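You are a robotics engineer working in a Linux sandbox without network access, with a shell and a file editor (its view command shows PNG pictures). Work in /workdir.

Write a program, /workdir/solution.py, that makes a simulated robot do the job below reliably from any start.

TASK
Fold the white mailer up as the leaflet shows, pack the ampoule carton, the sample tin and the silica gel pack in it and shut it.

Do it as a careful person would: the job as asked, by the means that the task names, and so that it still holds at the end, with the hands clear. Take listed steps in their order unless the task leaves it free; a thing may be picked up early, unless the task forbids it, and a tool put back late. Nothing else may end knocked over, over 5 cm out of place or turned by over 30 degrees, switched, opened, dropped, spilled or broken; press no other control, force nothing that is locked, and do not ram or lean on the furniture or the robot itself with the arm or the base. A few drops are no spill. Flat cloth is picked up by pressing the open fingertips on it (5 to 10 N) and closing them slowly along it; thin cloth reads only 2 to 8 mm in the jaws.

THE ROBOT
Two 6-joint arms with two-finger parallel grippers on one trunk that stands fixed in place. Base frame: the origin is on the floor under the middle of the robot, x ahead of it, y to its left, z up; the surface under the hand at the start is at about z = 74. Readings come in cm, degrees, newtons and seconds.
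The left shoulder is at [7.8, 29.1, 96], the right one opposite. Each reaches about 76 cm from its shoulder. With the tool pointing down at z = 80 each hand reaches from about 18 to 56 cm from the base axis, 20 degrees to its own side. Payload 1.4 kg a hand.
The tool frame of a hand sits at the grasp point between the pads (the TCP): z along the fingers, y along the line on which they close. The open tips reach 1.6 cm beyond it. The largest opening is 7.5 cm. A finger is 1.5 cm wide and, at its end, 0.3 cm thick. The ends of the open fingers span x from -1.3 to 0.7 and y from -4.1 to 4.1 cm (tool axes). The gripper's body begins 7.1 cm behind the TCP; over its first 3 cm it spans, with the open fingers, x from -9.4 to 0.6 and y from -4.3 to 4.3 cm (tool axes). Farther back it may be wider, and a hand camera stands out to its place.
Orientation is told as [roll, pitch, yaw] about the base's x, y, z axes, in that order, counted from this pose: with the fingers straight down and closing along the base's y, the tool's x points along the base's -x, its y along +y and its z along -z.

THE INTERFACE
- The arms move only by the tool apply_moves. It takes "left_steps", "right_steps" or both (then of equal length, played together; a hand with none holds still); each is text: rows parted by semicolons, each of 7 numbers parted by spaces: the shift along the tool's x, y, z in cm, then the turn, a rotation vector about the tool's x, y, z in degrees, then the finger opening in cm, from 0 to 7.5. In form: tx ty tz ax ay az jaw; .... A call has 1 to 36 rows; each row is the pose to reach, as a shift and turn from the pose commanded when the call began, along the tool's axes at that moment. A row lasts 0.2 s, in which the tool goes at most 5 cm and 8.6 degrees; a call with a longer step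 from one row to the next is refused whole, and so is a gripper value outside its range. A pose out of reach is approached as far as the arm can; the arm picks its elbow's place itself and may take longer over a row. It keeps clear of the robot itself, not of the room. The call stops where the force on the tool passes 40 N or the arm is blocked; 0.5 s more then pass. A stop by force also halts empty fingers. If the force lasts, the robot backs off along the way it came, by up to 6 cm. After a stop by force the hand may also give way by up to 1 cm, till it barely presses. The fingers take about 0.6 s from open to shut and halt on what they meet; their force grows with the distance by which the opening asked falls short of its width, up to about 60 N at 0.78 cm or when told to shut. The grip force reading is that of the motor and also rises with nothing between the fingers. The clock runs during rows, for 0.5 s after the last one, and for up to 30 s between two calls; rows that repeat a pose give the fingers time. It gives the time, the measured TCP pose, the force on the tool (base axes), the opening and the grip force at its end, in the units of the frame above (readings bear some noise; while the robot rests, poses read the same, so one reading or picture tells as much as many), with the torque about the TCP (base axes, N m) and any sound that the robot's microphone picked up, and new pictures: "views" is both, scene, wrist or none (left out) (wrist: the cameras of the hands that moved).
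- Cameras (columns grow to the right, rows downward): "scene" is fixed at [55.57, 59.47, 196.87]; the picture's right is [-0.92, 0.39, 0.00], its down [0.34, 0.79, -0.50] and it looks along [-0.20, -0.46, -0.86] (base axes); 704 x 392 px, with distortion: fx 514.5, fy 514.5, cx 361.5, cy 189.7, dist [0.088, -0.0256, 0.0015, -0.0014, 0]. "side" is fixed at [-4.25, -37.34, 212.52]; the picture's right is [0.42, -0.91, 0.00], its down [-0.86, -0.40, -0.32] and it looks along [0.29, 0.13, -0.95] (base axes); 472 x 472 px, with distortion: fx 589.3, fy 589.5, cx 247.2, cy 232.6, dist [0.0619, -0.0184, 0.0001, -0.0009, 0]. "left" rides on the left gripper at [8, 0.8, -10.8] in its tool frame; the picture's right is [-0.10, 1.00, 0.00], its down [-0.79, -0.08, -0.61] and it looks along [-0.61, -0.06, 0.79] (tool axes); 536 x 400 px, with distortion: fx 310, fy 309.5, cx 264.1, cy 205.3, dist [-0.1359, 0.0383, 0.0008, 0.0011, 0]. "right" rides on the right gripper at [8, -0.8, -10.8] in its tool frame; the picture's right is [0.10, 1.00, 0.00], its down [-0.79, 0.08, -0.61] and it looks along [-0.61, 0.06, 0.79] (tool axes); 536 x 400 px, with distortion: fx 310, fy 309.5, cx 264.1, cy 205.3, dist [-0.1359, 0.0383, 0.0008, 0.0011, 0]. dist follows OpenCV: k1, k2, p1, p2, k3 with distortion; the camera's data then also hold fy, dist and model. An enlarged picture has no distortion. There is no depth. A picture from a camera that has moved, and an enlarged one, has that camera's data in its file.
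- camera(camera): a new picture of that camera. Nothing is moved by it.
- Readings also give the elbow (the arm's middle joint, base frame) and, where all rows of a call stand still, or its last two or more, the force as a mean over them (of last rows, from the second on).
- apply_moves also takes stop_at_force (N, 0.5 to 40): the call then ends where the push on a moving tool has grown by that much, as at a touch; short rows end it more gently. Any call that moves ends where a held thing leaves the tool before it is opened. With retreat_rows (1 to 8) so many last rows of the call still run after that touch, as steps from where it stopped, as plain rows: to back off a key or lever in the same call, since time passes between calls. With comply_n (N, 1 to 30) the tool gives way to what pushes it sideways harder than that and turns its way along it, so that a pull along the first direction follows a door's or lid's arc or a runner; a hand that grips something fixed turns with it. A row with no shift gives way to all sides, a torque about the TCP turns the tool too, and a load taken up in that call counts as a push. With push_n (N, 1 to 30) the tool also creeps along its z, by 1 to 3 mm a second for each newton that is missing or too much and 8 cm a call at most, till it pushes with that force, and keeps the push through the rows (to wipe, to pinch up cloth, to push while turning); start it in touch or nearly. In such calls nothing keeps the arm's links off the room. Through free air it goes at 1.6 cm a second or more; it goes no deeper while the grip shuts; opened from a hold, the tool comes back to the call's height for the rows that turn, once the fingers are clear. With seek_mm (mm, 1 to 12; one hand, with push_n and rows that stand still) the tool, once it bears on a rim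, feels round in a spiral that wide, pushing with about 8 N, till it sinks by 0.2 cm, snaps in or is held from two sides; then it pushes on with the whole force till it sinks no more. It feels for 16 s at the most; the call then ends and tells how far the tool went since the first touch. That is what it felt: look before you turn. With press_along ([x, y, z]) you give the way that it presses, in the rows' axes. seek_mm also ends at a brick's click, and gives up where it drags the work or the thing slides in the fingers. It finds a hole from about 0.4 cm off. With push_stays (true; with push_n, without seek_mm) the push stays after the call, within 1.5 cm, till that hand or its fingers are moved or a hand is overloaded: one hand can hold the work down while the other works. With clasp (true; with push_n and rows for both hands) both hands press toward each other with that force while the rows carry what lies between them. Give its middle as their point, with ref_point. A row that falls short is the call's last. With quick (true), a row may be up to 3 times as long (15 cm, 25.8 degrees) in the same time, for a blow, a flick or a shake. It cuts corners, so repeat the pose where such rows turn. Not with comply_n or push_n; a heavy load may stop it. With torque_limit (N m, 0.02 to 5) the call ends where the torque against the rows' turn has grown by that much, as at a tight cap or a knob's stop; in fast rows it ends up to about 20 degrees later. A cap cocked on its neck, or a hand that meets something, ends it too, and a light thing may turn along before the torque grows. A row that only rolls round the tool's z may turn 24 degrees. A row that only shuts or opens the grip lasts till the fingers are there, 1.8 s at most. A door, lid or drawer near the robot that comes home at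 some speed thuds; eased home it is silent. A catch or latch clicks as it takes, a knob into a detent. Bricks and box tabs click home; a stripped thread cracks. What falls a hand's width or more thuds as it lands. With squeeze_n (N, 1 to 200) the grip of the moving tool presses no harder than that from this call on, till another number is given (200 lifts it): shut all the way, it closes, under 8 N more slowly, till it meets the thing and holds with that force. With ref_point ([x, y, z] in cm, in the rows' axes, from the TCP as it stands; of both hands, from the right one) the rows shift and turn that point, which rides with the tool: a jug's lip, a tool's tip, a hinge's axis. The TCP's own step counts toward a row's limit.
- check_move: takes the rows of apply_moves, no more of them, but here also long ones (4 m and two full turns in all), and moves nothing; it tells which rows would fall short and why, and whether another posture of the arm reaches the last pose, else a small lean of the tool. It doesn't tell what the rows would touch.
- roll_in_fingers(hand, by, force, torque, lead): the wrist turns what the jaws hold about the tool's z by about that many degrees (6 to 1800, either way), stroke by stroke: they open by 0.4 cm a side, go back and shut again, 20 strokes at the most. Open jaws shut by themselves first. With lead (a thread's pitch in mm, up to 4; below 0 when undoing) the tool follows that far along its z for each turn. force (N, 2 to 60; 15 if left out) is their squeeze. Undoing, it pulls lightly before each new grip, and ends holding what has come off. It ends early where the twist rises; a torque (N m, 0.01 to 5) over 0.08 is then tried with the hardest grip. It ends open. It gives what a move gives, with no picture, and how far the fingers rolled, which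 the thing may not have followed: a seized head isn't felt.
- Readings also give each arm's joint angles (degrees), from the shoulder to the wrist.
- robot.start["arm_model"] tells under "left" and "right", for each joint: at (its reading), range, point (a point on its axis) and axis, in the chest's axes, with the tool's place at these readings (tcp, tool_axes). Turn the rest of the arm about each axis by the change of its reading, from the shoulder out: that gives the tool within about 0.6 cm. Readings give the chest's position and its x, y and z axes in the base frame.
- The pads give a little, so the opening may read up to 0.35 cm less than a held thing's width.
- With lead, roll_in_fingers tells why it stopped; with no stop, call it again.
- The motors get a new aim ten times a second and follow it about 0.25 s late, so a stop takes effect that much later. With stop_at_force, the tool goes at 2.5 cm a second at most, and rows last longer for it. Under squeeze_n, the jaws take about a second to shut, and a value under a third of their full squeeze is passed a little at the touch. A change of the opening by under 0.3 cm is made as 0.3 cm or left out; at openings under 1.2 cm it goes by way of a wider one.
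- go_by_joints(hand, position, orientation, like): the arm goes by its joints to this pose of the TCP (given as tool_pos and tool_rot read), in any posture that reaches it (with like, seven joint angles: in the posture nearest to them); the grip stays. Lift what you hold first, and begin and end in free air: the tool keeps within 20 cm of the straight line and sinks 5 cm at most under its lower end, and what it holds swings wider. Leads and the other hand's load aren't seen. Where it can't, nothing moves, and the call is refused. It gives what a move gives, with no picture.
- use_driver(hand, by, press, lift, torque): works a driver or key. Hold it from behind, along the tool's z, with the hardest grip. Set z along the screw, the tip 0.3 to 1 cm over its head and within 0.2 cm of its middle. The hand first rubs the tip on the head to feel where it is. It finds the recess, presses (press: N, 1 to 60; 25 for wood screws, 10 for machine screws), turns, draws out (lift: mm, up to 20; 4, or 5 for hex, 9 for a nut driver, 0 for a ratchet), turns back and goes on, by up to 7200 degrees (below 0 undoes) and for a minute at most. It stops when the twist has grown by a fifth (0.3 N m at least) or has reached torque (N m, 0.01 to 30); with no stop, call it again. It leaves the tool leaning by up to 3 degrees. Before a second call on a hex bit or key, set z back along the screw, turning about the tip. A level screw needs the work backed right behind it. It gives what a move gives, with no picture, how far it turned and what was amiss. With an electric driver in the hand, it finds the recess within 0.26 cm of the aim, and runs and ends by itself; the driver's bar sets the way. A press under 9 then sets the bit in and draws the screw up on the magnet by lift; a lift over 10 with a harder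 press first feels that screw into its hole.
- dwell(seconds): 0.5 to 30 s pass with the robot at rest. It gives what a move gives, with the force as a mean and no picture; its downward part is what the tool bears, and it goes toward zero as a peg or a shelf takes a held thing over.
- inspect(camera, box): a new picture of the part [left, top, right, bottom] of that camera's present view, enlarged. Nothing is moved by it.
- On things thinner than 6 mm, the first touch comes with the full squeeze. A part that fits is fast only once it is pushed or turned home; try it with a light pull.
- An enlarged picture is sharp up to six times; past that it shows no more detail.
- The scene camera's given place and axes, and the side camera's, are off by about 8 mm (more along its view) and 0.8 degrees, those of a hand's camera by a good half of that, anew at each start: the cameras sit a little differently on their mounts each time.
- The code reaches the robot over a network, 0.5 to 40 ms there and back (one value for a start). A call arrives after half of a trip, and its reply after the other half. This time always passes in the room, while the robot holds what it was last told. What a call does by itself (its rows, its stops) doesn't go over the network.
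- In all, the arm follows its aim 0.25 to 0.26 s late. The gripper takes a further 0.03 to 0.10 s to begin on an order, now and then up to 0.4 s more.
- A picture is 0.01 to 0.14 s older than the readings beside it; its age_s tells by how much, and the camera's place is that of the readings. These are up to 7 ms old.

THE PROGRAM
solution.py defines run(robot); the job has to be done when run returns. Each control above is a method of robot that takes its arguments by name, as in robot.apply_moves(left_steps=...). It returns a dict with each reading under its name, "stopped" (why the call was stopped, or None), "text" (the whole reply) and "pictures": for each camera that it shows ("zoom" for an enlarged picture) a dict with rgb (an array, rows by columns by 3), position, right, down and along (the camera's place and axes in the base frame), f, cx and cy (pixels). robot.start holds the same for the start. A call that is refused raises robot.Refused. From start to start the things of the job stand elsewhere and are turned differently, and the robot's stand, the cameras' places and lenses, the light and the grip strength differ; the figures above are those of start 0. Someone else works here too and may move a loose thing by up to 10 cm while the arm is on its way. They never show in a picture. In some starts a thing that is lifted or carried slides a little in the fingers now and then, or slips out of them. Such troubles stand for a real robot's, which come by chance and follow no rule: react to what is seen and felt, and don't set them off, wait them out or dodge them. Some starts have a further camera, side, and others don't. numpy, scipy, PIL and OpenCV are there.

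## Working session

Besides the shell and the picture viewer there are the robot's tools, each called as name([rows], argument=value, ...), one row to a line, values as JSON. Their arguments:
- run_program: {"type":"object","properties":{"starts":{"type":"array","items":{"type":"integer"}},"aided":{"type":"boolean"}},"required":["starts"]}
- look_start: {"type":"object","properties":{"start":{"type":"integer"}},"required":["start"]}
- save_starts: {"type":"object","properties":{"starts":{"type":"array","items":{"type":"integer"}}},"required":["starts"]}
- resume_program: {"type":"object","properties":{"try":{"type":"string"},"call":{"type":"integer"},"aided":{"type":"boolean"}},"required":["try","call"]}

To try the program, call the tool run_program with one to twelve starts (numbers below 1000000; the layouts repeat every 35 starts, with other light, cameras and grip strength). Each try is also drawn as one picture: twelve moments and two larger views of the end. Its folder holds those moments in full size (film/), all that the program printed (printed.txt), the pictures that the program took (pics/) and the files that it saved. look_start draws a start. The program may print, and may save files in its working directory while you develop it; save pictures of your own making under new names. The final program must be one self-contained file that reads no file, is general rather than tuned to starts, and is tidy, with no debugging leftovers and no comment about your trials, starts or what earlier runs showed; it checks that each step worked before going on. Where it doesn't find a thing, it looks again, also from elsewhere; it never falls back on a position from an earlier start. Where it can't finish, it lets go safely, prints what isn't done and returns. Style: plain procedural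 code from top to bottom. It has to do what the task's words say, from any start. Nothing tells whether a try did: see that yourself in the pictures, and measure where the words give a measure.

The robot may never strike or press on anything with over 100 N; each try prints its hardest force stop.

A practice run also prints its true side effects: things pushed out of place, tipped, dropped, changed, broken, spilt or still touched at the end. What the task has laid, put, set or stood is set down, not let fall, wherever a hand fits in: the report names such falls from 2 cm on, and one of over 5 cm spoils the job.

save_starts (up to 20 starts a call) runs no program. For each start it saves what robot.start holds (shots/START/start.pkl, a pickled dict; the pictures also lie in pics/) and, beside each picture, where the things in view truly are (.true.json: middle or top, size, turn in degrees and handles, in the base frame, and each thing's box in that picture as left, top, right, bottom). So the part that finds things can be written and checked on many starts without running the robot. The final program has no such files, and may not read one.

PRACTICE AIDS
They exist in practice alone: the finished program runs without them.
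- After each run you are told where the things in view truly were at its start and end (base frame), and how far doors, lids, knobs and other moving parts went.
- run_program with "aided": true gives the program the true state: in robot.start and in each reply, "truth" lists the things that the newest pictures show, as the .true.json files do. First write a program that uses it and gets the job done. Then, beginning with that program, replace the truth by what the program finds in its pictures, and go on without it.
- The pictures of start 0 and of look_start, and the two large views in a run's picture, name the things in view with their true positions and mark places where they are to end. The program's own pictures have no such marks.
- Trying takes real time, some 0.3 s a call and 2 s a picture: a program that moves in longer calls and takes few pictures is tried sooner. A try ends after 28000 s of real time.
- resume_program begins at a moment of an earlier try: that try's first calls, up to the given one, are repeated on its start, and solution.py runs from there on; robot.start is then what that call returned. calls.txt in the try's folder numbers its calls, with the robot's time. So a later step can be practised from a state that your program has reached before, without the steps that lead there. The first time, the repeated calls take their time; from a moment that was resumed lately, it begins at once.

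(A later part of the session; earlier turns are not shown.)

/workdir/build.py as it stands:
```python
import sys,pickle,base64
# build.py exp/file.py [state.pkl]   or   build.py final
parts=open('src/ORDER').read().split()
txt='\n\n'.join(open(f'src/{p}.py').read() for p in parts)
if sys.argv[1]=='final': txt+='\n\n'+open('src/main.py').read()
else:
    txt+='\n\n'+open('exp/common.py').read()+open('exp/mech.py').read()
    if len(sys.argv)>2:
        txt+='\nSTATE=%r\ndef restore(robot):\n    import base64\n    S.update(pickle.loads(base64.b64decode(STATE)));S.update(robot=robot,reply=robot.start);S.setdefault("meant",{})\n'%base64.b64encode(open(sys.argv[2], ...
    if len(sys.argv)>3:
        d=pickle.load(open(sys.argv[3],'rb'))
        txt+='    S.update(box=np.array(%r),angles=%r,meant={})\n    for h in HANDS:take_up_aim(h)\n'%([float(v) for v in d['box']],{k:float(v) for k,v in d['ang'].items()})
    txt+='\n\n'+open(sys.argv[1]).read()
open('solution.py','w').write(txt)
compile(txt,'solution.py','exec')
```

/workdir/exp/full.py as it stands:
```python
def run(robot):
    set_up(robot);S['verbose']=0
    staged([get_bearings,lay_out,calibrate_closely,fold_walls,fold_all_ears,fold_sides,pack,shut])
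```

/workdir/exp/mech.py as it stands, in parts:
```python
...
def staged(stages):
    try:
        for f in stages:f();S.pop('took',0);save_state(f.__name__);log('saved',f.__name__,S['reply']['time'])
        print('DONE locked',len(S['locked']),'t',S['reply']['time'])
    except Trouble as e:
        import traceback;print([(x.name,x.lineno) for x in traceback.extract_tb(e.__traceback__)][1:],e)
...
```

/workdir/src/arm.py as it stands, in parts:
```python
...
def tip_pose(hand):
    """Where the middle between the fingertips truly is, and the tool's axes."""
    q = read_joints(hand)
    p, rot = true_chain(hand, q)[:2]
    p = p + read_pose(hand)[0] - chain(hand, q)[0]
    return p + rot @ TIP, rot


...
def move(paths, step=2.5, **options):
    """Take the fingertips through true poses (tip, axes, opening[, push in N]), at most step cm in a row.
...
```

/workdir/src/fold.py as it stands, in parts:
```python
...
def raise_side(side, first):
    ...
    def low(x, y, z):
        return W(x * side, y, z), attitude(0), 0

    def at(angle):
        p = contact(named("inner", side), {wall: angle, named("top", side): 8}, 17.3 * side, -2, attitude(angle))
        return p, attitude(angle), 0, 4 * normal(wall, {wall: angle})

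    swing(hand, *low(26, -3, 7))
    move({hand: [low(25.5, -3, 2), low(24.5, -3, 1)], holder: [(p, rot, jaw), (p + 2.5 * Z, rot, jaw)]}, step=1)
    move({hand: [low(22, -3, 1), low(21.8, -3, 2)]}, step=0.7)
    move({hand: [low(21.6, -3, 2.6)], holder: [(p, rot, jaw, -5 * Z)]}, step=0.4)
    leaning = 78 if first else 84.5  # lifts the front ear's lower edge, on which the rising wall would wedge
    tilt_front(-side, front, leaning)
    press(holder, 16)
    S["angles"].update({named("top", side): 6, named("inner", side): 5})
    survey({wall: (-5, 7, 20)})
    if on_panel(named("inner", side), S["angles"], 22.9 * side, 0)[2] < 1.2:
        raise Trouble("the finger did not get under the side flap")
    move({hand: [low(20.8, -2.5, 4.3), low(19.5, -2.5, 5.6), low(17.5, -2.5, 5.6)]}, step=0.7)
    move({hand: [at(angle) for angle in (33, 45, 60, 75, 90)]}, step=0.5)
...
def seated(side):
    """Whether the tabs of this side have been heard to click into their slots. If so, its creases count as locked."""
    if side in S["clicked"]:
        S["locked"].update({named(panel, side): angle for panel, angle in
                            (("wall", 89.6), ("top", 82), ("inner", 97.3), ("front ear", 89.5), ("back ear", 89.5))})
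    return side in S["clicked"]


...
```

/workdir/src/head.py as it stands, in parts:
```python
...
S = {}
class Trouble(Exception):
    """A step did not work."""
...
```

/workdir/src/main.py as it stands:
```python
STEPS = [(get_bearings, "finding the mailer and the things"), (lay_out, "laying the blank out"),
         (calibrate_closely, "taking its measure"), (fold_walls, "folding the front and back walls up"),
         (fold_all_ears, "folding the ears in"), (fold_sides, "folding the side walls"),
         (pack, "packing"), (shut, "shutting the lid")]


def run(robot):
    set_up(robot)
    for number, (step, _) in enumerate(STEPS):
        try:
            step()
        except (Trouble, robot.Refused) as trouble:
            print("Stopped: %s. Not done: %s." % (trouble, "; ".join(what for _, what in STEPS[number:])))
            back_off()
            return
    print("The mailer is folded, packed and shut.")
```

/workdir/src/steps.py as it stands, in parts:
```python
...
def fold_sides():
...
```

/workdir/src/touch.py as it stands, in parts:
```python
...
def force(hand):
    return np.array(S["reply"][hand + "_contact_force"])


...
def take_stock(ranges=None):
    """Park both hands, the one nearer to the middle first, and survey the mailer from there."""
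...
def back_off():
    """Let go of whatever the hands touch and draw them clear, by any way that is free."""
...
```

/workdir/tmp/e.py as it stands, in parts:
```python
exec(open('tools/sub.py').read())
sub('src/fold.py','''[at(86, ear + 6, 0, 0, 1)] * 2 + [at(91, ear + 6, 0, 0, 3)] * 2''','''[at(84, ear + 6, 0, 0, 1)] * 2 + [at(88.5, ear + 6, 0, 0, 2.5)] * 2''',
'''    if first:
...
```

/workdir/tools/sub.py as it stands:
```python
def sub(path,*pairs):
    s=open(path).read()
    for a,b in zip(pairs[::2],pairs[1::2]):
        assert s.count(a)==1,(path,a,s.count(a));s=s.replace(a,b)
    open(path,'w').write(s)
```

```bash
cd /workdir; python3 - <<'E'
exec(open('tools/sub.py').read())
sub('src/fold.py','''    move({hand: [low(21.6, -3, 2.6)], holder: [(p, rot, jaw, -5 * Z)]}, step=0.4)
''','''    if not move({hand: [low(21.6, -3, 2.6)], holder: [(p, rot, jaw, -5 * Z)]}, step=0.4, stop_at_force=25):
        raise Trouble("the tray slid in the fingers")
''')
E
python3 build.py exp/full.py; sed -n '/^def back_off/,/^def [a-z_]*(.*):$/p' src/touch.py | head -50
```

```text
def back_off():
    """Let go of whatever the hands touch and draw them clear, by any way that is free."""
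    for side in sorted((-1, 1), key=lambda side: abs(force(hand_on(side))[2])):
        hand = hand_on(side)
        put_down(hand)
        if S["angles"][named("wing", side)] > 160:
            attempt(lambda: leave_wing(side))
        p, rot = tip_pose(hand)
        low = max(0, TABLE + 14 - p[2])
        back, out = -min(low, 9) * rot[:, 2], -5 * side * Y
        for ways in ([0.3 * back, back, back + (low - back[2]) * Z + out], [low * Z, low * Z + out], [out]):
            if S["reply"][hand + "_finger_force"] > 5:
                attempt(lambda: set_jaw(hand, min(7.5, S["reply"][hand + "_width"] + 1.5)))
            if attempt(lambda: shift(hand, *ways, step=1)):
                break
```

run_program(starts=[2018,2019], aided=true)

```text
start 2018: the program ran to its end; ended at 854 s after 581 calls; force stops 0; side effects: none; picture: runs/137_start2018/film.png
truly, at the start (base frame, cm): white mailer middle [32.7, 8.3, 74.1], turned -109.0 degrees; ampoule carton middle [23.2, 37.1, 74.8], turned 159.0 degrees; white mailer inside top [33.0, 8.2, 74.3], turned -109.0 degrees; sample tin middle [49.4, 26.6, 74.8], turned -179.0 degrees; silica gel pack middle [28.9, -28.5, 74.8], turned -111.0 degrees; white mailer right wall top middle [27.3, -7.0, 74.1], turned to 0.0 degrees (shut 90.0, open 0.0); white mailer right outer wall middle [28.5, -3.6, 74.1], turned to -0.0 degrees (shut 90.0, open 0.0); white mailer right inner wall middle [26.1, -10.3, 74.1], turned to 0.0 degrees (shut 90.0, open 0.0); white mailer left inner wall middle [39.2, 26.9, 74.1], turned to 0.0 degrees (shut 90.0, open 0.0); white mailer right front ear middle [20.3, 0.3, 74.1], turned to -0.0 degrees (shut 90.0, open 0.0); white mailer left wall top middle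 [38.0, 23.6, 74.1], turned to 0.0 degrees (shut 90.0, open 0.0); white mailer right back ear middle [37.3, -5.6, 74.1], turned to 0.0 degrees (shut 90.0, open 0.0); white mailer left front ear middle [28.0, 22.3, 74.1], turned to -0.0 degrees (shut 90.0, open 0.0); white mailer left outer wall middle [36.9, 20.2, 74.1], turned to -0.0 degrees (shut 90.0, open 0.0); white mailer front wall middle [24.1, 11.3, 74.1], turned to 0.0 degrees (shut 90.0, open 0.0); white mailer back wall middle [41.3, 5.3, 74.1], turned to -0.0 degrees (shut 90.0, open 0.0)
truly, at the end (base frame, cm): white mailer middle [35.0, 2.8, 74.1], turned -90.0 degrees; ampoule carton middle [35.1, 1.9, 75.1], turned 180.0 degrees; sample tin middle [35.1, 6.5, 75.1], turned 72.0 degrees; white mailer left wall top middle [35.0, 11.8, 80.7], turned to 81.9 degrees (shut 90.0, open 0.0); white mailer right wall top middle [34.9, -6.2, 80.7], turned to 81.1 degrees (shut 90.0, open 0.0); white mailer left front ear middle [31.7, 11.8, 77.3], turned to 89.5 degrees (shut 90.0, open 0.0); white mailer left outer wall middle [35.0, 12.1, 77.4], turned to 89.6 degrees (shut 90.0, open 0.0); white mailer right front ear middle [31.6, -6.2, 77.3], turned to 89.5 degrees (shut 90.0, open 0.0); white mailer left lid wing middle [35.1, 11.0, 78.0], turned to 89.4 degrees (shut 90.0, open 0.0); white mailer left inner wall middle [35.0, 11.4, 77.5], turned to 97.4 degrees (shut 90.0, open 0.0); white mailer right outer wall middle [34.9, -6.6, 77.4], turned to 89.6 degrees (shut 90.0, open 0.0); white mailer right lid wing middle [35.0, -5.4, 78.0], turned to 91.4 degrees (shut 90.0, open 0.0); white mailer right inner wall middle [34.9, -5.9, 77.6], turned to 98.2 degrees (shut 90.0, open 0.0); white mailer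 left back ear middle [38.2, 11.8, 77.2], turned to 89.5 degrees (shut 90.0, open 0.0); white mailer lid middle [35.0, 2.8, 80.4], turned to 91.1 degrees (shut 90.0, open 0.0); white mailer front wall middle [29.0, 2.8, 77.4], turned to 89.2 degrees (shut 90.0, open 0.0)
truly, parts that move: white mailer right wall top turns from 90 (shut) to 0 (open) degrees: 0 at the start, 0 to 98.9 on the way, 81.1 at the end; white mailer right outer wall turns from 90 (shut) to 0 (open) degrees: -0 at the start, -0 to 91.5 on the way, 89.6 at the end; white mailer right inner wall turns from 90 (shut) to 0 (open) degrees: 0 at the start, 0 to 108.7 on the way, 98.2 at the end; white mailer left inner wall turns from 90 (shut) to 0 (open) degrees: 0 at the start, 0 to 105 on the way, 97.4 at the end; white mailer right front ear turns from 90 (shut) to 0 (open) degrees: -0 at the start, -76.5 to 158.7 on the way, 89.5 at the end; white mailer left wall top turns from 90 (shut) to 0 (open) degrees: 0 at the start, 0 to 98.9 on the way, 81.9 at the end; white mailer right back ear turns from 90 (shut) to 0 (open) degrees: 0 at the start, -78.9 to 150.9 on the way, 89.5 at the end; white mailer left front ear turns from 90 (shut) to 0 (open) degrees: -0 at the start, -76.5 to 153.5 on the way, 89.5 at the end
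33 raise_side/fold_side t500 [ 37.8   4.3 -92.5] 373/515  feR90(true 96) beR91(true 96) 
DONE locked 10 t 852.3

start 2019: the program ran to its end; ended at 856 s after 579 calls; force stops 0; side effects: none; picture: runs/137_start2019/film.png
truly, at the start (base frame, cm): white mailer middle [41.4, 3.8, 74.1], turned -105.0 degrees; ampoule carton middle [27.5, 23.3, 74.8], turned 64.0 degrees; white mailer inside top [41.8, 3.7, 74.3], turned -105.0 degrees; sample tin middle [39.7, 32.9, 74.8], turned 85.0 degrees; silica gel pack middle [31.6, -25.7, 74.8], turned -51.0 degrees; white mailer right front ear middle [29.7, -5.2, 74.1], turned to -0.0 degrees (shut 90.0, open 0.0); white mailer left front ear middle [35.6, 17.3, 74.1], turned to -0.0 degrees (shut 90.0, open 0.0); white mailer front wall middle [32.6, 6.1, 74.1], turned to 0.0 degrees (shut 90.0, open 0.0); white mailer right outer wall middle [38.2, -8.4, 74.1], turned to -0.0 degrees (shut 90.0, open 0.0); white mailer left wall top middle [45.5, 19.5, 74.1], turned to 0.0 degrees (shut 90.0, open 0.0); white mailer right wall top middle [37.3, -11.8, 74.1], turned to 0.0 degrees (shut 90.0, open 0.0); white mailer left outer wall middle [44.6, 16.0, 74.1], turned to -0.0 degrees (shut 90.0, open 0.0); white mailer left inner wall middle [46.3, 22.9, 74.1], turned to 0.0 degrees (shut 90.0, open 0.0); white mailer right inner wall middle [36.4, -15.2, 74.1], turned to 0.0 degrees (shut 90.0, open 0.0); white mailer right back ear middle [47.2, -9.7, 74.1], turned to 0.0 degrees (shut 90.0, open 0.0); white mailer left back ear middle [53.0, 12.8, 74.1], turned to 0.0 degrees (shut 90.0, open 0.0)
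truly, at the end (base frame, cm): white mailer middle [35.3, 0.4, 74.1], turned -89.0 degrees; ampoule carton middle [35.9, -0.4, 75.1], turned 1.0 degrees; sample tin middle [35.4, 4.1, 75.1], turned -4.0 degrees; white mailer left wall top middle [35.2, 9.4, 80.7], turned to 81.9 degrees (shut 90.0, open 0.0); white mailer right wall top middle [35.4, -8.6, 80.7], turned to 81.3 degrees (shut 90.0, open 0.0); white mailer left outer wall middle [35.2, 9.7, 77.4], turned to 89.6 degrees (shut 90.0, open 0.0); white mailer left front ear middle [31.9, 9.4, 77.3], turned to 89.5 degrees (shut 90.0, open 0.0); white mailer left lid wing middle [35.3, 8.6, 78.0], turned to 89.2 degrees (shut 90.0, open 0.0); white mailer right front ear middle [32.1, -8.7, 77.3], turned to 89.5 degrees (shut 90.0, open 0.0); white mailer left inner wall middle [35.2, 9.0, 77.5], turned to 97.4 degrees (shut 90.0, open 0.0); white mailer right outer wall middle [35.4, -8.9, 77.4], turned to 89.6 degrees (shut 90.0, open 0.0); white mailer right lid wing middle [35.5, -7.7, 78.0], turned to 91.3 degrees (shut 90.0, open 0.0); white mailer right inner wall middle [35.4, -8.2, 77.6], turned to 98.0 degrees (shut 90.0, open 0.0); white mailer left back ear middle [38.4, 9.5, 77.2], turned to 89.5 degrees (shut 90.0, open 0.0); white mailer lid middle [35.3, 0.4, 80.4], turned to 91.1 degrees (shut 90.0, open 0.0); white mailer front wall middle [29.4, 0.3, 77.4], turned to 89.2 degrees (shut 90.0, open 0.0)
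truly, parts that move: white mailer right front ear turns from 90 (shut) to 0 (open) degrees: -0 at the start, -77 to 157.1 on the way, 89.5 at the end; white mailer left front ear turns from 90 (shut) to 0 (open) degrees: -0 at the start, -77 to 152 on the way, 89.5 at the end; white mailer front wall turns from 90 (shut) to 0 (open) degrees: 0 at the start, 0 to 161.1 on the way, 89.2 at the end; white mailer right outer wall turns from 90 (shut) to 0 (open) degrees: -0 at the start, -0 to 91.6 on the way, 89.6 at the end; white mailer left wall top turns from 90 (shut) to 0 (open) degrees: 0 at the start, 0 to 99 on the way, 81.9 at the end; white mailer right wall top turns from 90 (shut) to 0 (open) degrees: 0 at the start, 0 to 99.2 on the way, 81.3 at the end; white mailer left outer wall turns from 90 (shut) to 0 (open) degrees: -0 at the start, -0.2 to 90.4 on the way, 89.6 at the end; white mailer left inner wall turns from 90 (shut) to 0 (open) degrees: 0 at the start, 0 to 109.6 on the way, 97.4 at the end
DONE locked 10 t 854.2
```

```bash
cd /workdir; grep -E "^[0-9]+ .* t5[34][0-9] " runs/136_start2018/detail.txt | cut -c1-90; awk '$2>540 && $2<552' runs/136_start2018/calls.txt | cut -c1-60
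```

```text
33 fold_sides t535 [ 38.6   4.5 -91.7] 522/713 OR90 IR97  [0.06 0.09 0.15] {'TR': 81, 'WL'
34 pinch/raise_side t537 [ 38.5   4.6 -91.8] 455/604   [0.06 0.09 0.15] {'F': 88, 'TR': 81
35 raise_side/fold_side t541 [ 38.4   4.5 -91.8] 344/458   [0.06 0.11 0.17] {'F': 88, 'feR
360 541.0 s apply_moves
361 541.0 s camera
362 541.1 s camera
363 541.1 s inspect
364 544.4 s apply_moves
365 546.8 s apply_moves
366 548.5 s apply_moves
367 550.9 s apply_moves
```

```bash
cd /workdir; cat > exp/n5.py <<'E'
def job():
    side=-1;hand,holder='left','right'
    S['clicked'].add(1);seated(1)
    p,rot=tip_pose(holder);p=p-2.25*Z
    lp,lr=tip_pose(hand)
    ok=move({hand:[(lp+0.6*Z,lr,0)],holder:[(p,rot,0,-5*Z)]},step=0.4,stop_at_force=25)
    print(ok,force(holder).round(),S['reply']['stopped'])
    back_off();take_stock({"wall L":(0,0,92),"inner L":(0,0,100)})
    fold_sides()
def run(robot):
    restore(robot);S['jaw']={'left':0,'right':0}
    staged([job])
E
python3 build.py exp/n5.py runs/136_start2018/fold_all_ears.pkl runs/136_start2018/snap35.pkl
```

```text
(no output)
```

resume_program(try="runs/136_start2018", call=366, aided=true)

```text
start 2018: the program ran to its end; ended at 622 s after 57 calls; force stops 0; side effects: none; picture: runs/138_start2018/film.png
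truly, at the start (base frame, cm): white mailer middle [32.7, 8.3, 74.1], turned -109.0 degrees; ampoule carton middle [23.2, 37.1, 74.8], turned 159.0 degrees; white mailer inside top [33.0, 8.2, 74.3], turned -109.0 degrees; sample tin middle [49.4, 26.6, 74.8], turned -179.0 degrees; silica gel pack middle [28.9, -28.5, 74.8], turned -111.0 degrees; white mailer right wall top middle [27.3, -7.0, 74.1], turned to 0.0 degrees (shut 90.0, open 0.0); white mailer right outer wall middle [28.5, -3.6, 74.1], turned to -0.0 degrees (shut 90.0, open 0.0); white mailer right inner wall middle [26.1, -10.3, 74.1], turned to 0.0 degrees (shut 90.0, open 0.0); white mailer left inner wall middle [39.2, 26.9, 74.1], turned to 0.0 degrees (shut 90.0, open 0.0); white mailer right front ear middle [20.3, 0.3, 74.1], turned to -0.0 degrees (shut 90.0, open 0.0); white mailer left wall top middle [38.0, 23.6, 74.1], turned to 0.0 degrees (shut 90.0, open 0.0); white mailer right back ear middle [37.3, -5.6, 74.1], turned to 0.0 degrees (shut 90.0, open 0.0); white mailer left front ear middle [28.0, 22.3, 74.1], turned to -0.0 degrees (shut 90.0, open 0.0); white mailer left outer wall middle [36.9, 20.2, 74.1], turned to -0.0 degrees (shut 90.0, open 0.0); white mailer front wall middle [24.1, 11.3, 74.1], turned to 0.0 degrees (shut 90.0, open 0.0); white mailer back wall middle [41.3, 5.3, 74.1], turned to -0.0 degrees (shut 90.0, open 0.0)
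truly, at the end (base frame, cm): white mailer middle [38.1, 3.8, 74.1], turned -94.0 degrees; ampoule carton middle [23.2, 37.1, 74.8], turned 159.0 degrees; white mailer inside top [38.5, 3.8, 74.3], turned -94.0 degrees; sample tin middle [37.7, 36.0, 74.8], turned -179.0 degrees; silica gel pack middle [28.9, -28.5, 74.8], turned -111.0 degrees; white mailer right wall top middle [37.6, -5.2, 80.7], turned to 81.2 degrees (shut 90.0, open 0.0); white mailer left wall top middle [38.7, 12.8, 80.7], turned to 82.2 degrees (shut 90.0, open 0.0); white mailer left lid wing middle [47.7, 13.6, 85.8], turned to 23.6 degrees (shut 90.0, open 0.0); white mailer right front ear middle [34.3, -5.0, 77.3], turned to 89.5 degrees (shut 90.0, open 0.0); white mailer right lid wing middle [47.0, -7.4, 85.2], turned to 1.0 degrees (shut 90.0, open 0.0); white mailer left front ear middle [35.4, 13.0, 77.3], turned to 89.5 degrees (shut 90.0, open 0.0); white mailer right outer wall middle [37.5, -5.5, 77.4], turned to 89.6 degrees (shut 90.0, open 0.0); white mailer left outer wall middle [38.7, 13.1, 77.4], turned to 89.6 degrees (shut 90.0, open 0.0); white mailer right inner wall middle [37.6, -4.8, 77.6], turned to 98.1 degrees (shut 90.0, open 0.0); white mailer left inner wall middle [38.7, 12.4, 77.5], turned to 97.1 degrees (shut 90.0, open 0.0); white mailer right back ear middle [40.9, -5.4, 77.3], turned to 89.5 degrees (shut 90.0, open 0.0)
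truly, parts that move: white mailer right wall top turns from 90 (shut) to 0 (open) degrees: 0 at the start, 0 to 98.8 on the way, 81.2 at the end; white mailer right outer wall turns from 90 (shut) to 0 (open) degrees: -0 at the start, -0 to 91.5 on the way, 89.6 at the end; white mailer right inner wall turns from 90 (shut) to 0 (open) degrees: 0 at the start, 0 to 110.6 on the way, 98.1 at the end; white mailer left inner wall turns from 90 (shut) to 0 (open) degrees: 0 at the start, -0.1 to 109.7 on the way, 97.1 at the end; white mailer right front ear turns from 90 (shut) to 0 (open) degrees: -0 at the start, -76.1 to 158.5 on the way, 89.5 at the end; white mailer left wall top turns from 90 (shut) to 0 (open) degrees: 0 at the start, 0 to 99 on the way, 82.2 at the end; white mailer right back ear turns from 90 (shut) to 0 (open) degrees: 0 at the start, -78.9 to 150.7 on the way, 89.5 at the end; white mailer left front ear turns from 90 (shut) to 0 (open) degrees: -0 at the start, -76.1 to 154.9 on the way, 89.5 at the end
False [-2. -2.  4.] stopped in row 4 (right hand): the force on the tool changed by as much as was asked; the commanded pose now lies on the row's line, as far along as the tool got
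DONE locked 10 t 621.8
```

```bash
cd /workdir; python3 build.py final; cp solution.py tmp/final_138.py; python3 tools/unused.py; sed -n 1,260p solution.py
```

```text
unused fn run
[]
undefined []
max line 136
"""Fold the white mailer, pack the carton, the tin and the gel pack in it and shut it.

Lengths are in cm and angles in degrees unless a name says otherwise."""
import re

import cv2
import numpy as np
from scipy.ndimage import map_coordinates, maximum_filter, uniform_filter
from scipy.spatial.transform import Rotation

HANDS = ("left", "right")
CAMERAS = (*HANDS, "scene")
S = {}


class Trouble(Exception):
    """A step did not work."""


def turn(axis, degrees):
    """The rotation about a unit axis."""
    x, y, z = axis
    k = np.array([[0, -z, y], [z, 0, -x], [-y, x, 0.0]])
    a = np.radians(degrees)
    return np.eye(3) + np.sin(a) * k + (1 - np.cos(a)) * (k @ k)


def from_vector(degrees):
    size = np.linalg.norm(degrees)
    return turn(np.asarray(degrees) / size, size) if size > 1e-12 else np.eye(3)


def to_vector(rot):
    return np.degrees(Rotation.from_matrix(rot).as_rotvec())


def unit(v):
    v = np.asarray(v, float)
    return v / np.linalg.norm(v, axis=-1, keepdims=True)


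def wrap(degrees):
    return (degrees + 180) % 360 - 180


def cross(a, b):
    return a[..., [1, 2, 0]] * b[..., [2, 0, 1]] - a[..., [2, 0, 1]] * b[..., [1, 2, 0]]


X, Y, Z = np.eye(3)


# ---------------------------------------------------------------- the mailer's shape
TABLE = 74.0
CARD = 0.25


def mirrored(outline):
    return [(-x, y) for x, y in outline]


def flipped(outline):
    return [(x, -y) for x, y in outline]


def make_panels():
    """Name -> (parent, point on the crease, crease direction, outline), all as on the flat blank.

    x runs to the mailer's right and y toward its lid. A positive angle folds a panel up."""
    ear = [(9.0, 6.15), (14.2, 6.25), (14.55, 6.65), (14.55, 10.6), (12.05, 12.0), (9.0, 12.25)]
    wall = [(9.32, -6.05), (15.83, -6.05), (15.83, 6.05), (9.32, 6.05)]
    top = [(15.83, -5.7), (16.5, -5.7), (16.5, 5.7), (15.83, 5.7)]
    inner = [(16.5, -5.68), (22.92, -5.37), (22.92, 5.37), (16.5, 5.68)]
    wing = [(8.21, 12.65), (9.8, 13.1), (11.2, 14.1), (12.6, 15.7), (13.88, 17.7), (13.88, 21.45), (8.21, 23.4)]
    tuck = [(7.83, 23.84), (7.83, 27.8), (7.25, 29.1), (5.9, 29.7)]
    notch = [(1.0, -12.42), (0.7, -11.7), (0.0, -11.42), (-0.7, -11.7), (-1.0, -12.42)]
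    panels = {
        "base": (None, (0, -5.9), (1, 0), [(-9.32, -5.9), (9.32, -5.9), (9.32, 5.9), (-9.32, 5.9)]),
        "front": ("base", (0, -5.9), (-1, 0), [(-9.0, -12.42), (-9.0, -5.9), (9.0, -5.9), (9.0, -12.42)] + notch),
        "back": ("base", (0, 5.9), (1, 0), [(-9.0, 5.9), (9.0, 5.9), (9.0, 12.4), (-9.0, 12.4)]),
        "lid": ("back", (0, 12.4), (1, 0), [(-8.21, 12.4), (8.21, 12.4), (8.21, 23.84), (-8.21, 23.84)]),
        "tuck": ("lid", (0, 23.84), (1, 0), tuck + mirrored(tuck)[::-1]),
    }
    for name, s in (("R", 1), ("L", -1)):
        side = list if s > 0 else mirrored
        panels["front ear " + name] = ("front", (9.0 * s, 0), (0, -s), side(flipped(ear)))
        panels["back ear " + name] = ("back", (9.0 * s, 0), (0, -s), side(ear))
        panels["wall " + name] = ("base", (9.32 * s, 0), (0, -s), side(wall))
        panels["top " + name] = ("wall " + name, (15.83 * s, 0), (0, -s), side(top))
        panels["inner " + name] = ("top " + name, (16.5 * s, 0), (0, -s), side(inner))
        panels["wing " + name] = ("lid", (8.21 * s, 0), (0, -s), side(wing))
    return panels


PANELS = make_panels()


def panel_frames(angles):
    """Name -> (rotation, shift) that take a panel from the flat blank to its place when the creases have these angles."""
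    frames = {}
    for name, (parent, point, direction, _) in PANELS.items():
        rot, shift = frames.get(parent, (np.eye(3), np.zeros(3)))
        bend, point = turn((*direction, 0), angles.get(name, 0)), np.array([*point, CARD / 2])
        frames[name] = (rot @ bend, shift + rot @ (point - bend @ point))
    return frames


def on_panel(name, angles, x, y, off=0.0):
    """Where a point of a panel is in the mailer's frame; off leads from the card's middle to its inner face."""
    rot, shift = panel_frames(angles)[name]
    return rot @ (x, y, CARD / 2 + off) + shift


# ---------------------------------------------------------------- the arms
JOINTS = [0, 1, 3, 4, 5, 6]
DOWN = np.diag([-1.0, 1.0, -1.0])
TIP = np.array([-0.12, 0.0, 1.6])
STIFFNESS = np.array([260, 330, 320, 22, 17, 10.0])  # of the joints, N m per radian
# What is unknown about an arm: joint zeros, sag, base shift, base tilt, camera shift, camera tilt.
ERROR_MEAN = np.r_[np.zeros(6), 0, 0.03, 0.04, 0.55, 0.15, 0, np.zeros(12)]
ERROR_SPREAD = np.r_[0.4, 0.4, 0.4, 2.5, 2.5, 2.5, 0.001, 0.05, 0.08, 0.15, 0.2, 0.001,
                     1.2, 1.2, 0.8, 0.3, 0.4, 0.1, 0.45, 0.45, 0.45, 0.45, 0.45, 0.45]


def from_rpy(rpy):
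    return turn(Z, rpy[2]) @ turn(Y, rpy[1]) @ turn(X, rpy[0]) @ DOWN


def to_rpy(rot):
    return Rotation.from_matrix(rot @ DOWN).as_euler("xyz", degrees=True)


def set_up(robot):
    start = robot.start
    chest, axes = np.array(start["chest position"]), np.array(start["chest axes"]).T
    S.update(robot=robot, reply=start, arm={}, error={}, aim={}, jaw={}, meant={}, seating=0, clicked=set(), locked={},
             angles=dict.fromkeys(PANELS, 0.0), tints={}, things={}, lays=[], sightings=[])
    for hand in HANDS:
        m = start["arm_model"][hand]
        S["arm"][hand] = dict(
            at=np.array(m["at"])[JOINTS], limits=np.array(m["range"])[JOINTS],
            points=np.array(m["point"])[JOINTS] @ axes.T + chest, axes=unit(np.array(m["axis"])[JOINTS] @ axes.T),
            tcp=axes @ m["tcp"] + chest, rot=Rotation.from_matrix(axes @ np.array(m["tool_axes"]).T).as_matrix())
        S["error"][hand] = ERROR_MEAN.copy()
        S["aim"][hand] = read_pose(hand)
        S["jaw"][hand] = start[hand + "_width"]


def read_pose(hand):
    return np.array(S["reply"][hand + "_tool_pos"]), from_rpy(S["reply"][hand + "_tool_rot"])


def read_joints(hand):
    return np.array(S["reply"][hand + "_joint angles"])[JOINTS]


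def chain(hand, q):
    """The TCP's place and axes, and each joint's place and axis, as the motors would read them."""
    arm = S["arm"][hand]
    rot, shift, points, axes = np.eye(3), np.zeros(3), [], []
    for point, axis, angle in zip(arm["points"], arm["axes"], q - arm["at"]):
        points.append(rot @ point + shift)
        axes.append(rot @ axis)
        rot = rot @ turn(axis, angle)
        shift = points[-1] - rot @ point
    return rot @ arm["tcp"] + shift, rot @ arm["rot"], np.array(points), np.array(axes)


def weight_torques(hand, q):
    p, rot, points, axes = chain(hand, q)
    middles = [(points[1] + points[2]) / 2, (points[2] + points[3]) / 2, points[4], p + rot @ (-4.4, 0, -10)]
    torques = np.zeros(6)
    for middle, mass, last in zip(middles, (1.3, 1.0, 0.7, 0.8), (2, 3, 4, 6)):
        torques[:last] += (axes[:last] * cross(middle - points[:last], -0.098 * mass * Z)).sum(1)
    return torques


def true_chain(hand, q, error=None, torques=None):
    """Like chain, but where the arm truly is."""
    error = S["error"][hand] if error is None else error
    torques = weight_torques(hand, q) if torques is None else torques
    p, rot, points, axes = chain(hand, q + error[:6] + error[6:12] * torques)
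    foot, tilt = S["arm"][hand]["points"][0], from_vector(error[15:18])
    shift = foot + error[12:15] - tilt @ foot
    return tilt @ p + shift, tilt @ rot, points @ tilt.T + shift, axes @ tilt.T


def solve(hand, tip, rot, q, rounds=30):
    """The joint readings that truly bring the fingertips to a pose, and by how much they miss it.

    Near the end of the reach the attitude gives way before the place does."""
    low, high = (S["arm"][hand]["limits"] + (2, -2)).T
    low[2] = 12
    for weight in (20, 4):
        for _ in range(rounds):
            p, now, points, axes = true_chain(hand, q)
            p = p + now @ TIP
            miss = np.r_[tip - p, np.radians(weight * to_vector(rot @ now.T))]
            if np.linalg.norm(miss) < 0.01:
                return q, 0.0
            jac = np.vstack([cross(axes, p - points).T, weight * axes.T])
            for _ in range(2):
                step = np.degrees(np.linalg.solve(jac.T @ jac + (0.5 + miss @ miss) * np.eye(6), jac.T @ miss))
                jac[:, ((q <= low) & (step < 0)) | ((q >= high) & (step > 0))] = 0
            q = np.clip(q + step * min(1, 25 / max(np.abs(step).max(), 1e-9)), low, high)
    return q, np.linalg.norm(miss)


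def tip_pose(hand):
    """Where the middle between the fingertips truly is, and the tool's axes."""
    q = read_joints(hand)
    p, rot = true_chain(hand, q)[:2]
    p = p + read_pose(hand)[0] - chain(hand, q)[0]
    return p + rot @ TIP, rot


def aimed_pose(hand):
    """The true pose that the arm was last told to take, and the joint readings that go with it."""
    p, rot = S["aim"][hand]
    q = read_joints(hand)
    for _ in range(4):
        now, now_rot, points, axes = chain(hand, q)
        jac = np.vstack([cross(axes, now - points).T, 20 * axes.T])
        miss = np.r_[p - now, np.radians(20 * to_vector(rot @ now_rot.T))]
        q = q + np.degrees(np.linalg.solve(jac.T @ jac + 0.5 * np.eye(6), jac.T @ miss))
    p, rot = true_chain(hand, q)[:2]
    return p + rot @ TIP, rot, q


def bridge(start, end):
    """Rows that lead from one (TCP place, axes) to another (TCP place, axes, opening) in allowed steps."""
    twist = to_vector(end[1] @ start[1].T)
    count = int(max(np.linalg.norm(end[0] - start[0]) / 1.0, np.linalg.norm(twist) / 4)) + 1
    return [(start[0] + t * (end[0] - start[0]), from_vector(t * twist) @ start[1], end[2])
            for t in np.arange(1, count + 1) / count]


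def padded(rows):
    count = max(map(len, rows.values()))
    return {hand: poses + poses[-1:] * (count - len(poses)) for hand, poses in rows.items()}


def as_steps(hand, poses):
    """Poses (TCP place, axes, opening) in the form that the robot takes."""
    p0, rot0 = S["aim"][hand]
    return {hand + "_steps": ";".join(
        " ".join("%.3f" % v for v in (*(rot0.T @ (p - p0)), *to_vector(rot0.T @ rot), np.clip(jaw, 0, 7.5)))
        for p, rot, jaw in poses)}


def send(rows, carrying=False, **options):
    """Play rows of (TCP place, axes, opening) as the motors read them, for one hand or both.

    Card that slides out of the jaws ends a call; the remaining rows are then played on.
    Gives False if the touch that was asked for by stop_at_force came."""
    for hand in rows:
        S["meant"].pop(hand, None)
    while len(next(iter(rows.values()))):
        steps = {}
        for hand, poses in rows.items():
```

```bash
cd /workdir; grep -nE "print\(|open\(|truth|pickle|import |sleep|\.json|debug|TODO|earlier|trial" solution.py | cut -c1-150; grep -n '"""' solution.py | grep -iE "\bruns?\b|\bstarts?\b|tried|showed|was seen" | cut -c1-170
```

```text
4:import re
6:import cv2
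7:import numpy as np
8:from scipy.ndimage import map_coordinates, maximum_filter, uniform_filter
9:from scipy.spatial.transform import Rotation
709:        print("While letting go:", trouble)
1422:        print("moving the %s aside: %s" % (name, trouble))
1965:                print("packing the %s: %s" % (name, trouble))
2203:            print("%s: %s" % (what, trouble))
2249:            print("shutting the lid: %s" % trouble)
2268:            print("Stopped: %s. Not done: %s." % (trouble, "; ".join(what for _, what in STEPS[number:])))
2271:    print("The mailer is folded, packed and shut.")
69:    x runs to the mailer's right and y toward its lid. A positive angle folds a panel up."""
```

run_program(starts=[2020,2021,2022,2023,2024,2025,2026,2027,2028,2029,2030,2031])

```text
start 2020: the program ran to its end; ended at 947 s after 627 calls; force stops 0; side effects: none; picture: runs/139_start2020/film.png
truly, at the start (base frame, cm): white mailer middle [46.9, -21.2, 74.1], turned 24.0 degrees; ampoule carton middle [39.9, 20.7, 74.8], turned -72.0 degrees; white mailer inside top [46.8, -20.9, 74.3], turned 24.0 degrees; sample tin middle [61.3, 12.8, 74.8], turned -176.0 degrees; silica gel pack middle [45.4, -44.6, 74.8], turned -121.0 degrees; white mailer left wall top middle [32.1, -27.7, 74.1], turned to 0.0 degrees (shut 90.0, open 0.0); white mailer left inner wall middle [28.9, -29.1, 74.1], turned to 0.0 degrees (shut 90.0, open 0.0); white mailer left outer wall middle [35.4, -26.3, 74.1], turned to -0.0 degrees (shut 90.0, open 0.0); white mailer left back ear middle [32.7, -17.6, 74.1], turned to 0.0 degrees (shut 90.0, open 0.0); white mailer left front ear middle [39.9, -34.2, 74.1], turned to -0.0 degrees (shut 90.0, open 0.0);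 white mailer left lid wing middle [29.9, -8.8, 74.1], turned to 0.0 degrees (shut 90.0, open 0.0); white mailer back wall middle [43.3, -12.8, 74.1], turned to -0.0 degrees (shut 90.0, open 0.0); white mailer tuck flap middle [36.2, 3.3, 74.1], turned to -0.0 degrees (shut 90.0, open 0.0); white mailer front wall middle [50.6, -29.6, 74.1], turned to 0.0 degrees (shut 90.0, open 0.0); white mailer lid middle [39.7, -4.6, 74.1], turned to -0.0 degrees (shut 90.0, open 0.0); white mailer right lid wing middle [49.4, -0.3, 74.1], turned to 0.0 degrees (shut 90.0, open 0.0)
truly, at the end (base frame, cm): white mailer middle [35.9, -1.3, 74.1], turned -89.0 degrees; ampoule carton middle [36.1, -2.1, 75.1], turned 1.0 degrees; white mailer inside top [36.3, -1.2, 74.3], turned -89.0 degrees; sample tin middle [35.8, 2.6, 75.1], turned 116.0 degrees; silica gel pack middle [36.4, -6.2, 75.1], turned 2.0 degrees; white mailer left wall top middle [35.7, 7.8, 80.7], turned to 81.5 degrees (shut 90.0, open 0.0); white mailer right wall top middle [36.1, -10.3, 80.7], turned to 81.3 degrees (shut 90.0, open 0.0); white mailer left front ear middle [32.4, 7.7, 77.3], turned to 89.5 degrees (shut 90.0, open 0.0); white mailer left outer wall middle [35.7, 8.1, 77.4], turned to 89.6 degrees (shut 90.0, open 0.0); white mailer left lid wing middle [35.8, 7.0, 78.0], turned to 89.2 degrees (shut 90.0, open 0.0); white mailer right front ear middle [32.8, -10.3, 77.3], turned to 89.5 degrees (shut 90.0, open 0.0); white mailer left inner wall middle [35.7, 7.4, 77.6], turned to 97.8 degrees (shut 90.0, open 0.0); white mailer right outer wall middle [36.1, -10.6, 77.4], turned to 89.6 degrees (shut 90.0, open 0.0); white mailer right lid wing middle [36.1, -9.4, 78.0], turned to 91.3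 degrees (shut 90.0, open 0.0); white mailer right inner wall middle [36.1, -9.9, 77.6], turned to 98.0 degrees (shut 90.0, open 0.0); white mailer left back ear middle [38.9, 7.8, 77.2], turned to 89.5 degrees (shut 90.0, open 0.0)
truly, parts that move: white mailer left wall top turns from 90 (shut) to 0 (open) degrees: 0 at the start, 0 to 99.3 on the way, 81.5 at the end; white mailer left inner wall turns from 90 (shut) to 0 (open) degrees: 0 at the start, -0.1 to 108.2 on the way, 97.8 at the end; white mailer left outer wall turns from 90 (shut) to 0 (open) degrees: -0 at the start, -0.1 to 90.4 on the way, 89.6 at the end; white mailer left back ear turns from 90 (shut) to 0 (open) degrees: 0 at the start, -76 to 151.2 on the way, 89.5 at the end; white mailer left front ear turns from 90 (shut) to 0 (open) degrees: -0 at the start, -76.2 to 151.4 on the way, 89.5 at the end; white mailer left lid wing turns from 90 (shut) to 0 (open) degrees: 0 at the start, -0.1 to 172 on the way, 89.2 at the end; white mailer back wall turns from 90 (shut) to 0 (open) degrees: -0 at the start, -0.4 to 161.7 on the way, 91.2 at the end; white mailer tuck flap turns from 90 (shut) to 0 (open) degrees: -0 at the start, -0.9 to 126.4 on the way, 88.5 at the end
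The mailer is folded, packed and shut.

start 2021: the program ran to its end; ended at 1084 s after 721 calls; force stops 0; side effects: none; picture: runs/139_start2021/film.png
truly, at the start (base frame, cm): white mailer middle [46.9, 3.5, 74.1], turned 129.0 degrees; ampoule carton middle [41.1, 31.4, 74.8], turned 99.0 degrees; white mailer inside top [46.6, 3.3, 74.3], turned 129.0 degrees; sample tin middle [26.4, 19.1, 74.8], turned -116.0 degrees; silica gel pack middle [36.6, -42.9, 74.8], turned 26.0 degrees; white mailer lid middle [32.8, -7.9, 74.1], turned to -0.0 degrees (shut 90.0, open 0.0); white mailer tuck flap middle [26.0, -13.3, 74.1], turned to -0.0 degrees (shut 90.0, open 0.0); white mailer left lid wing middle [39.4, -16.2, 74.1], turned to 0.0 degrees (shut 90.0, open 0.0); white mailer back wall middle [39.7, -2.2, 74.1], turned to -0.0 degrees (shut 90.0, open 0.0); white mailer right lid wing middle [26.0, 0.3, 74.1], turned to 0.0 degrees (shut 90.0, open 0.0); white mailer left back ear middle [47.2, -11.2, 74.1], turned to 0.0 degrees (shut 90.0, open 0.0); white mailer right back ear middle [32.6, 6.9, 74.1], turned to 0.0 degrees (shut 90.0, open 0.0); white mailer right inner wall middle [34.5, 18.9, 74.1], turned to 0.0 degrees (shut 90.0, open 0.0); white mailer right wall top middle [36.7, 16.1, 74.1], turned to 0.0 degrees (shut 90.0, open 0.0); white mailer right outer wall middle [39.0, 13.3, 74.1], turned to -0.0 degrees (shut 90.0, open 0.0); white mailer left outer wall middle [54.8, -6.3, 74.1], turned to -0.0 degrees (shut 90.0, open 0.0)
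truly, at the end (base frame, cm): white mailer middle [34.6, 0.2, 74.1], turned -89.0 degrees; ampoule carton middle [34.8, -0.8, 75.1], turned -178.0 degrees; sample tin middle [34.5, 3.7, 75.1], turned -144.0 degrees; silica gel pack middle [34.8, -4.9, 75.1], turned -178.0 degrees; white mailer left wall top middle [34.4, 9.2, 80.7], turned to 82.0 degrees (shut 90.0, open 0.0); white mailer right wall top middle [34.8, -8.8, 80.7], turned to 82.2 degrees (shut 90.0, open 0.0); white mailer left outer wall middle [34.4, 9.5, 77.4], turned to 89.6 degrees (shut 90.0, open 0.0); white mailer left front ear middle [31.1, 9.1, 77.3], turned to 89.5 degrees (shut 90.0, open 0.0); white mailer right front ear middle [31.5, -8.9, 77.3], turned to 89.5 degrees (shut 90.0, open 0.0); white mailer left lid wing middle [34.5, 8.4, 78.0], turned to 90.2 degrees (shut 90.0, open 0.0); white mailer left inner wall middle [34.4, 8.8, 77.5], turned to 97.3 degrees (shut 90.0, open 0.0); white mailer right outer wall middle [34.8, -9.2, 77.4], turned to 89.6 degrees (shut 90.0, open 0.0); white mailer right lid wing middle [34.8, -8.0, 78.0], turned to 91.2 degrees (shut 90.0, open 0.0); white mailer right inner wall middle [34.8, -8.5, 77.5], turned to 97.1 degrees (shut 90.0, open 0.0); white mailer left back ear middle [37.6, 9.3, 77.2], turned to 89.5 degrees (shut 90.0, open 0.0); white mailer right back ear middle [38.0, -8.8, 77.2], turned to 89.5 degrees (shut 90.0, open 0.0)
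truly, parts that move: white mailer lid turns from 90 (shut) to 0 (open) degrees: -0 at the start, -71.5 to 91.2 on the way, 91.1 at the end; white mailer tuck flap turns from 90 (shut) to 0 (open) degrees: -0 at the start, -0.3 to 111.3 on the way, 88.5 at the end; white mailer left lid wing turns from 90 (shut) to 0 (open) degrees: 0 at the start, 0 to 172 on the way, 90.2 at the end; white mailer back wall turns from 90 (shut) to 0 (open) degrees: -0 at the start, -0.4 to 161.5 on the way, 91.1 at the end; white mailer right lid wing turns from 90 (shut) to 0 (open) degrees: 0 at the start, 0 to 172 on the way, 91.2 at the end; white mailer left back ear turns from 90 (shut) to 0 (open) degrees: 0 at the start, -78.8 to 152.6 on the way, 89.5 at the end; white mailer right back ear turns from 90 (shut) to 0 (open) degrees: 0 at the start, -78.8 to 148.1 on the way, 89.5 at the end; white mailer right inner wall turns from 90 (shut) to 0 (open) degrees: 0 at the start, 0 to 108.2 on the way, 97.1 at the end
packing the carton: stopped in row 5 (left hand): the held thing left the tool; the commanded pose is now the measured one
packing the gel pack: stopped in row 24 (right hand): the held thing left the tool; the commanded pose is now the measured one
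The mailer is folded, packed and shut.

start 2022: the program ran to its end; ended at 871 s after 581 calls; force stops 0; side effects: none; picture: runs/139_start2022/film.png
truly, at the start (base frame, cm): white mailer middle [33.8, 6.8, 74.1], turned -85.0 degrees; ampoule carton middle [51.8, 35.2, 74.8], turned 169.0 degrees; white mailer inside top [34.2, 6.9, 74.3], turned -85.0 degrees; sample tin middle [43.4, 26.5, 74.8], turned -92.0 degrees; silica gel pack middle [32.3, -23.1, 74.8], turned -67.0 degrees; white mailer right front ear middle [25.8, -5.5, 74.1], turned to -0.0 degrees (shut 90.0, open 0.0); white mailer front wall middle [24.7, 6.1, 74.1], turned to -0.0 degrees (shut 90.0, open 0.0); white mailer right outer wall middle [34.9, -5.7, 74.1], turned to -0.0 degrees (shut 90.0, open 0.0); white mailer right wall top middle [35.1, -9.3, 74.1], turned to 0.0 degrees (shut 90.0, open 0.0); white mailer right inner wall middle [35.4, -12.8, 74.1], turned to 0.0 degrees (shut 90.0, open 0.0); white mailer right back ear middle [43.8, -4.0, 74.1], turned to 0.0 degrees (shut 90.0, open 0.0); white mailer back wall middle [42.9, 7.6, 74.1], turned to -0.0 degrees (shut 90.0, open 0.0); white mailer left front ear middle [23.9, 17.7, 74.1], turned to -0.0 degrees (shut 90.0, open 0.0); white mailer left outer wall middle [32.8, 19.4, 74.1], turned to -0.0 degrees (shut 90.0, open 0.0); white mailer left wall top middle [32.5, 23.0, 74.1], turned to 0.0 degrees (shut 90.0, open 0.0); white mailer right lid wing middle [52.8, -2.3, 74.1], turned to 0.0 degrees (shut 90.0, open 0.0)
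truly, at the end (base frame, cm): white mailer middle [34.5, -0.8, 74.1], turned -93.0 degrees; ampoule carton middle [34.6, -1.8, 75.1], turned 176.0 degrees; sample tin middle [34.7, 2.8, 75.1], turned 177.0 degrees; silica gel pack middle [34.5, -5.9, 75.1], turned -4.0 degrees; white mailer left wall top middle [34.9, 8.2, 80.7], turned to 81.4 degrees (shut 90.0, open 0.0); white mailer right wall top middle [34.1, -9.9, 80.7], turned to 80.6 degrees (shut 90.0, open 0.0); white mailer right front ear middle [30.7, -9.7, 77.3], turned to 89.5 degrees (shut 90.0, open 0.0); white mailer left front ear middle [31.6, 8.3, 77.3], turned to 89.5 degrees (shut 90.0, open 0.0); white mailer left outer wall middle [34.9, 8.5, 77.4], turned to 89.6 degrees (shut 90.0, open 0.0); white mailer left lid wing middle [34.8, 7.2, 78.2], turned to 92.8 degrees (shut 90.0, open 0.0); white mailer right outer wall middle [34.0, -10.2, 77.4], turned to 89.6 degrees (shut 90.0, open 0.0); white mailer right lid wing middle [34.1, -9.0, 78.2], turned to 91.3 degrees (shut 90.0, open 0.0); white mailer left inner wall middle [34.9, 7.8, 77.6], turned to 97.9 degrees (shut 90.0, open 0.0); white mailer right inner wall middle [34.1, -9.5, 77.6], turned to 98.6 degrees (shut 90.0, open 0.0); white mailer left back ear middle [38.1, 8.0, 77.2], turned to 89.5 degrees (shut 90.0, open 0.0); white mailer lid middle [34.5, -0.8, 80.6], turned to 89.5 degrees (shut 90.0, open 0.0)
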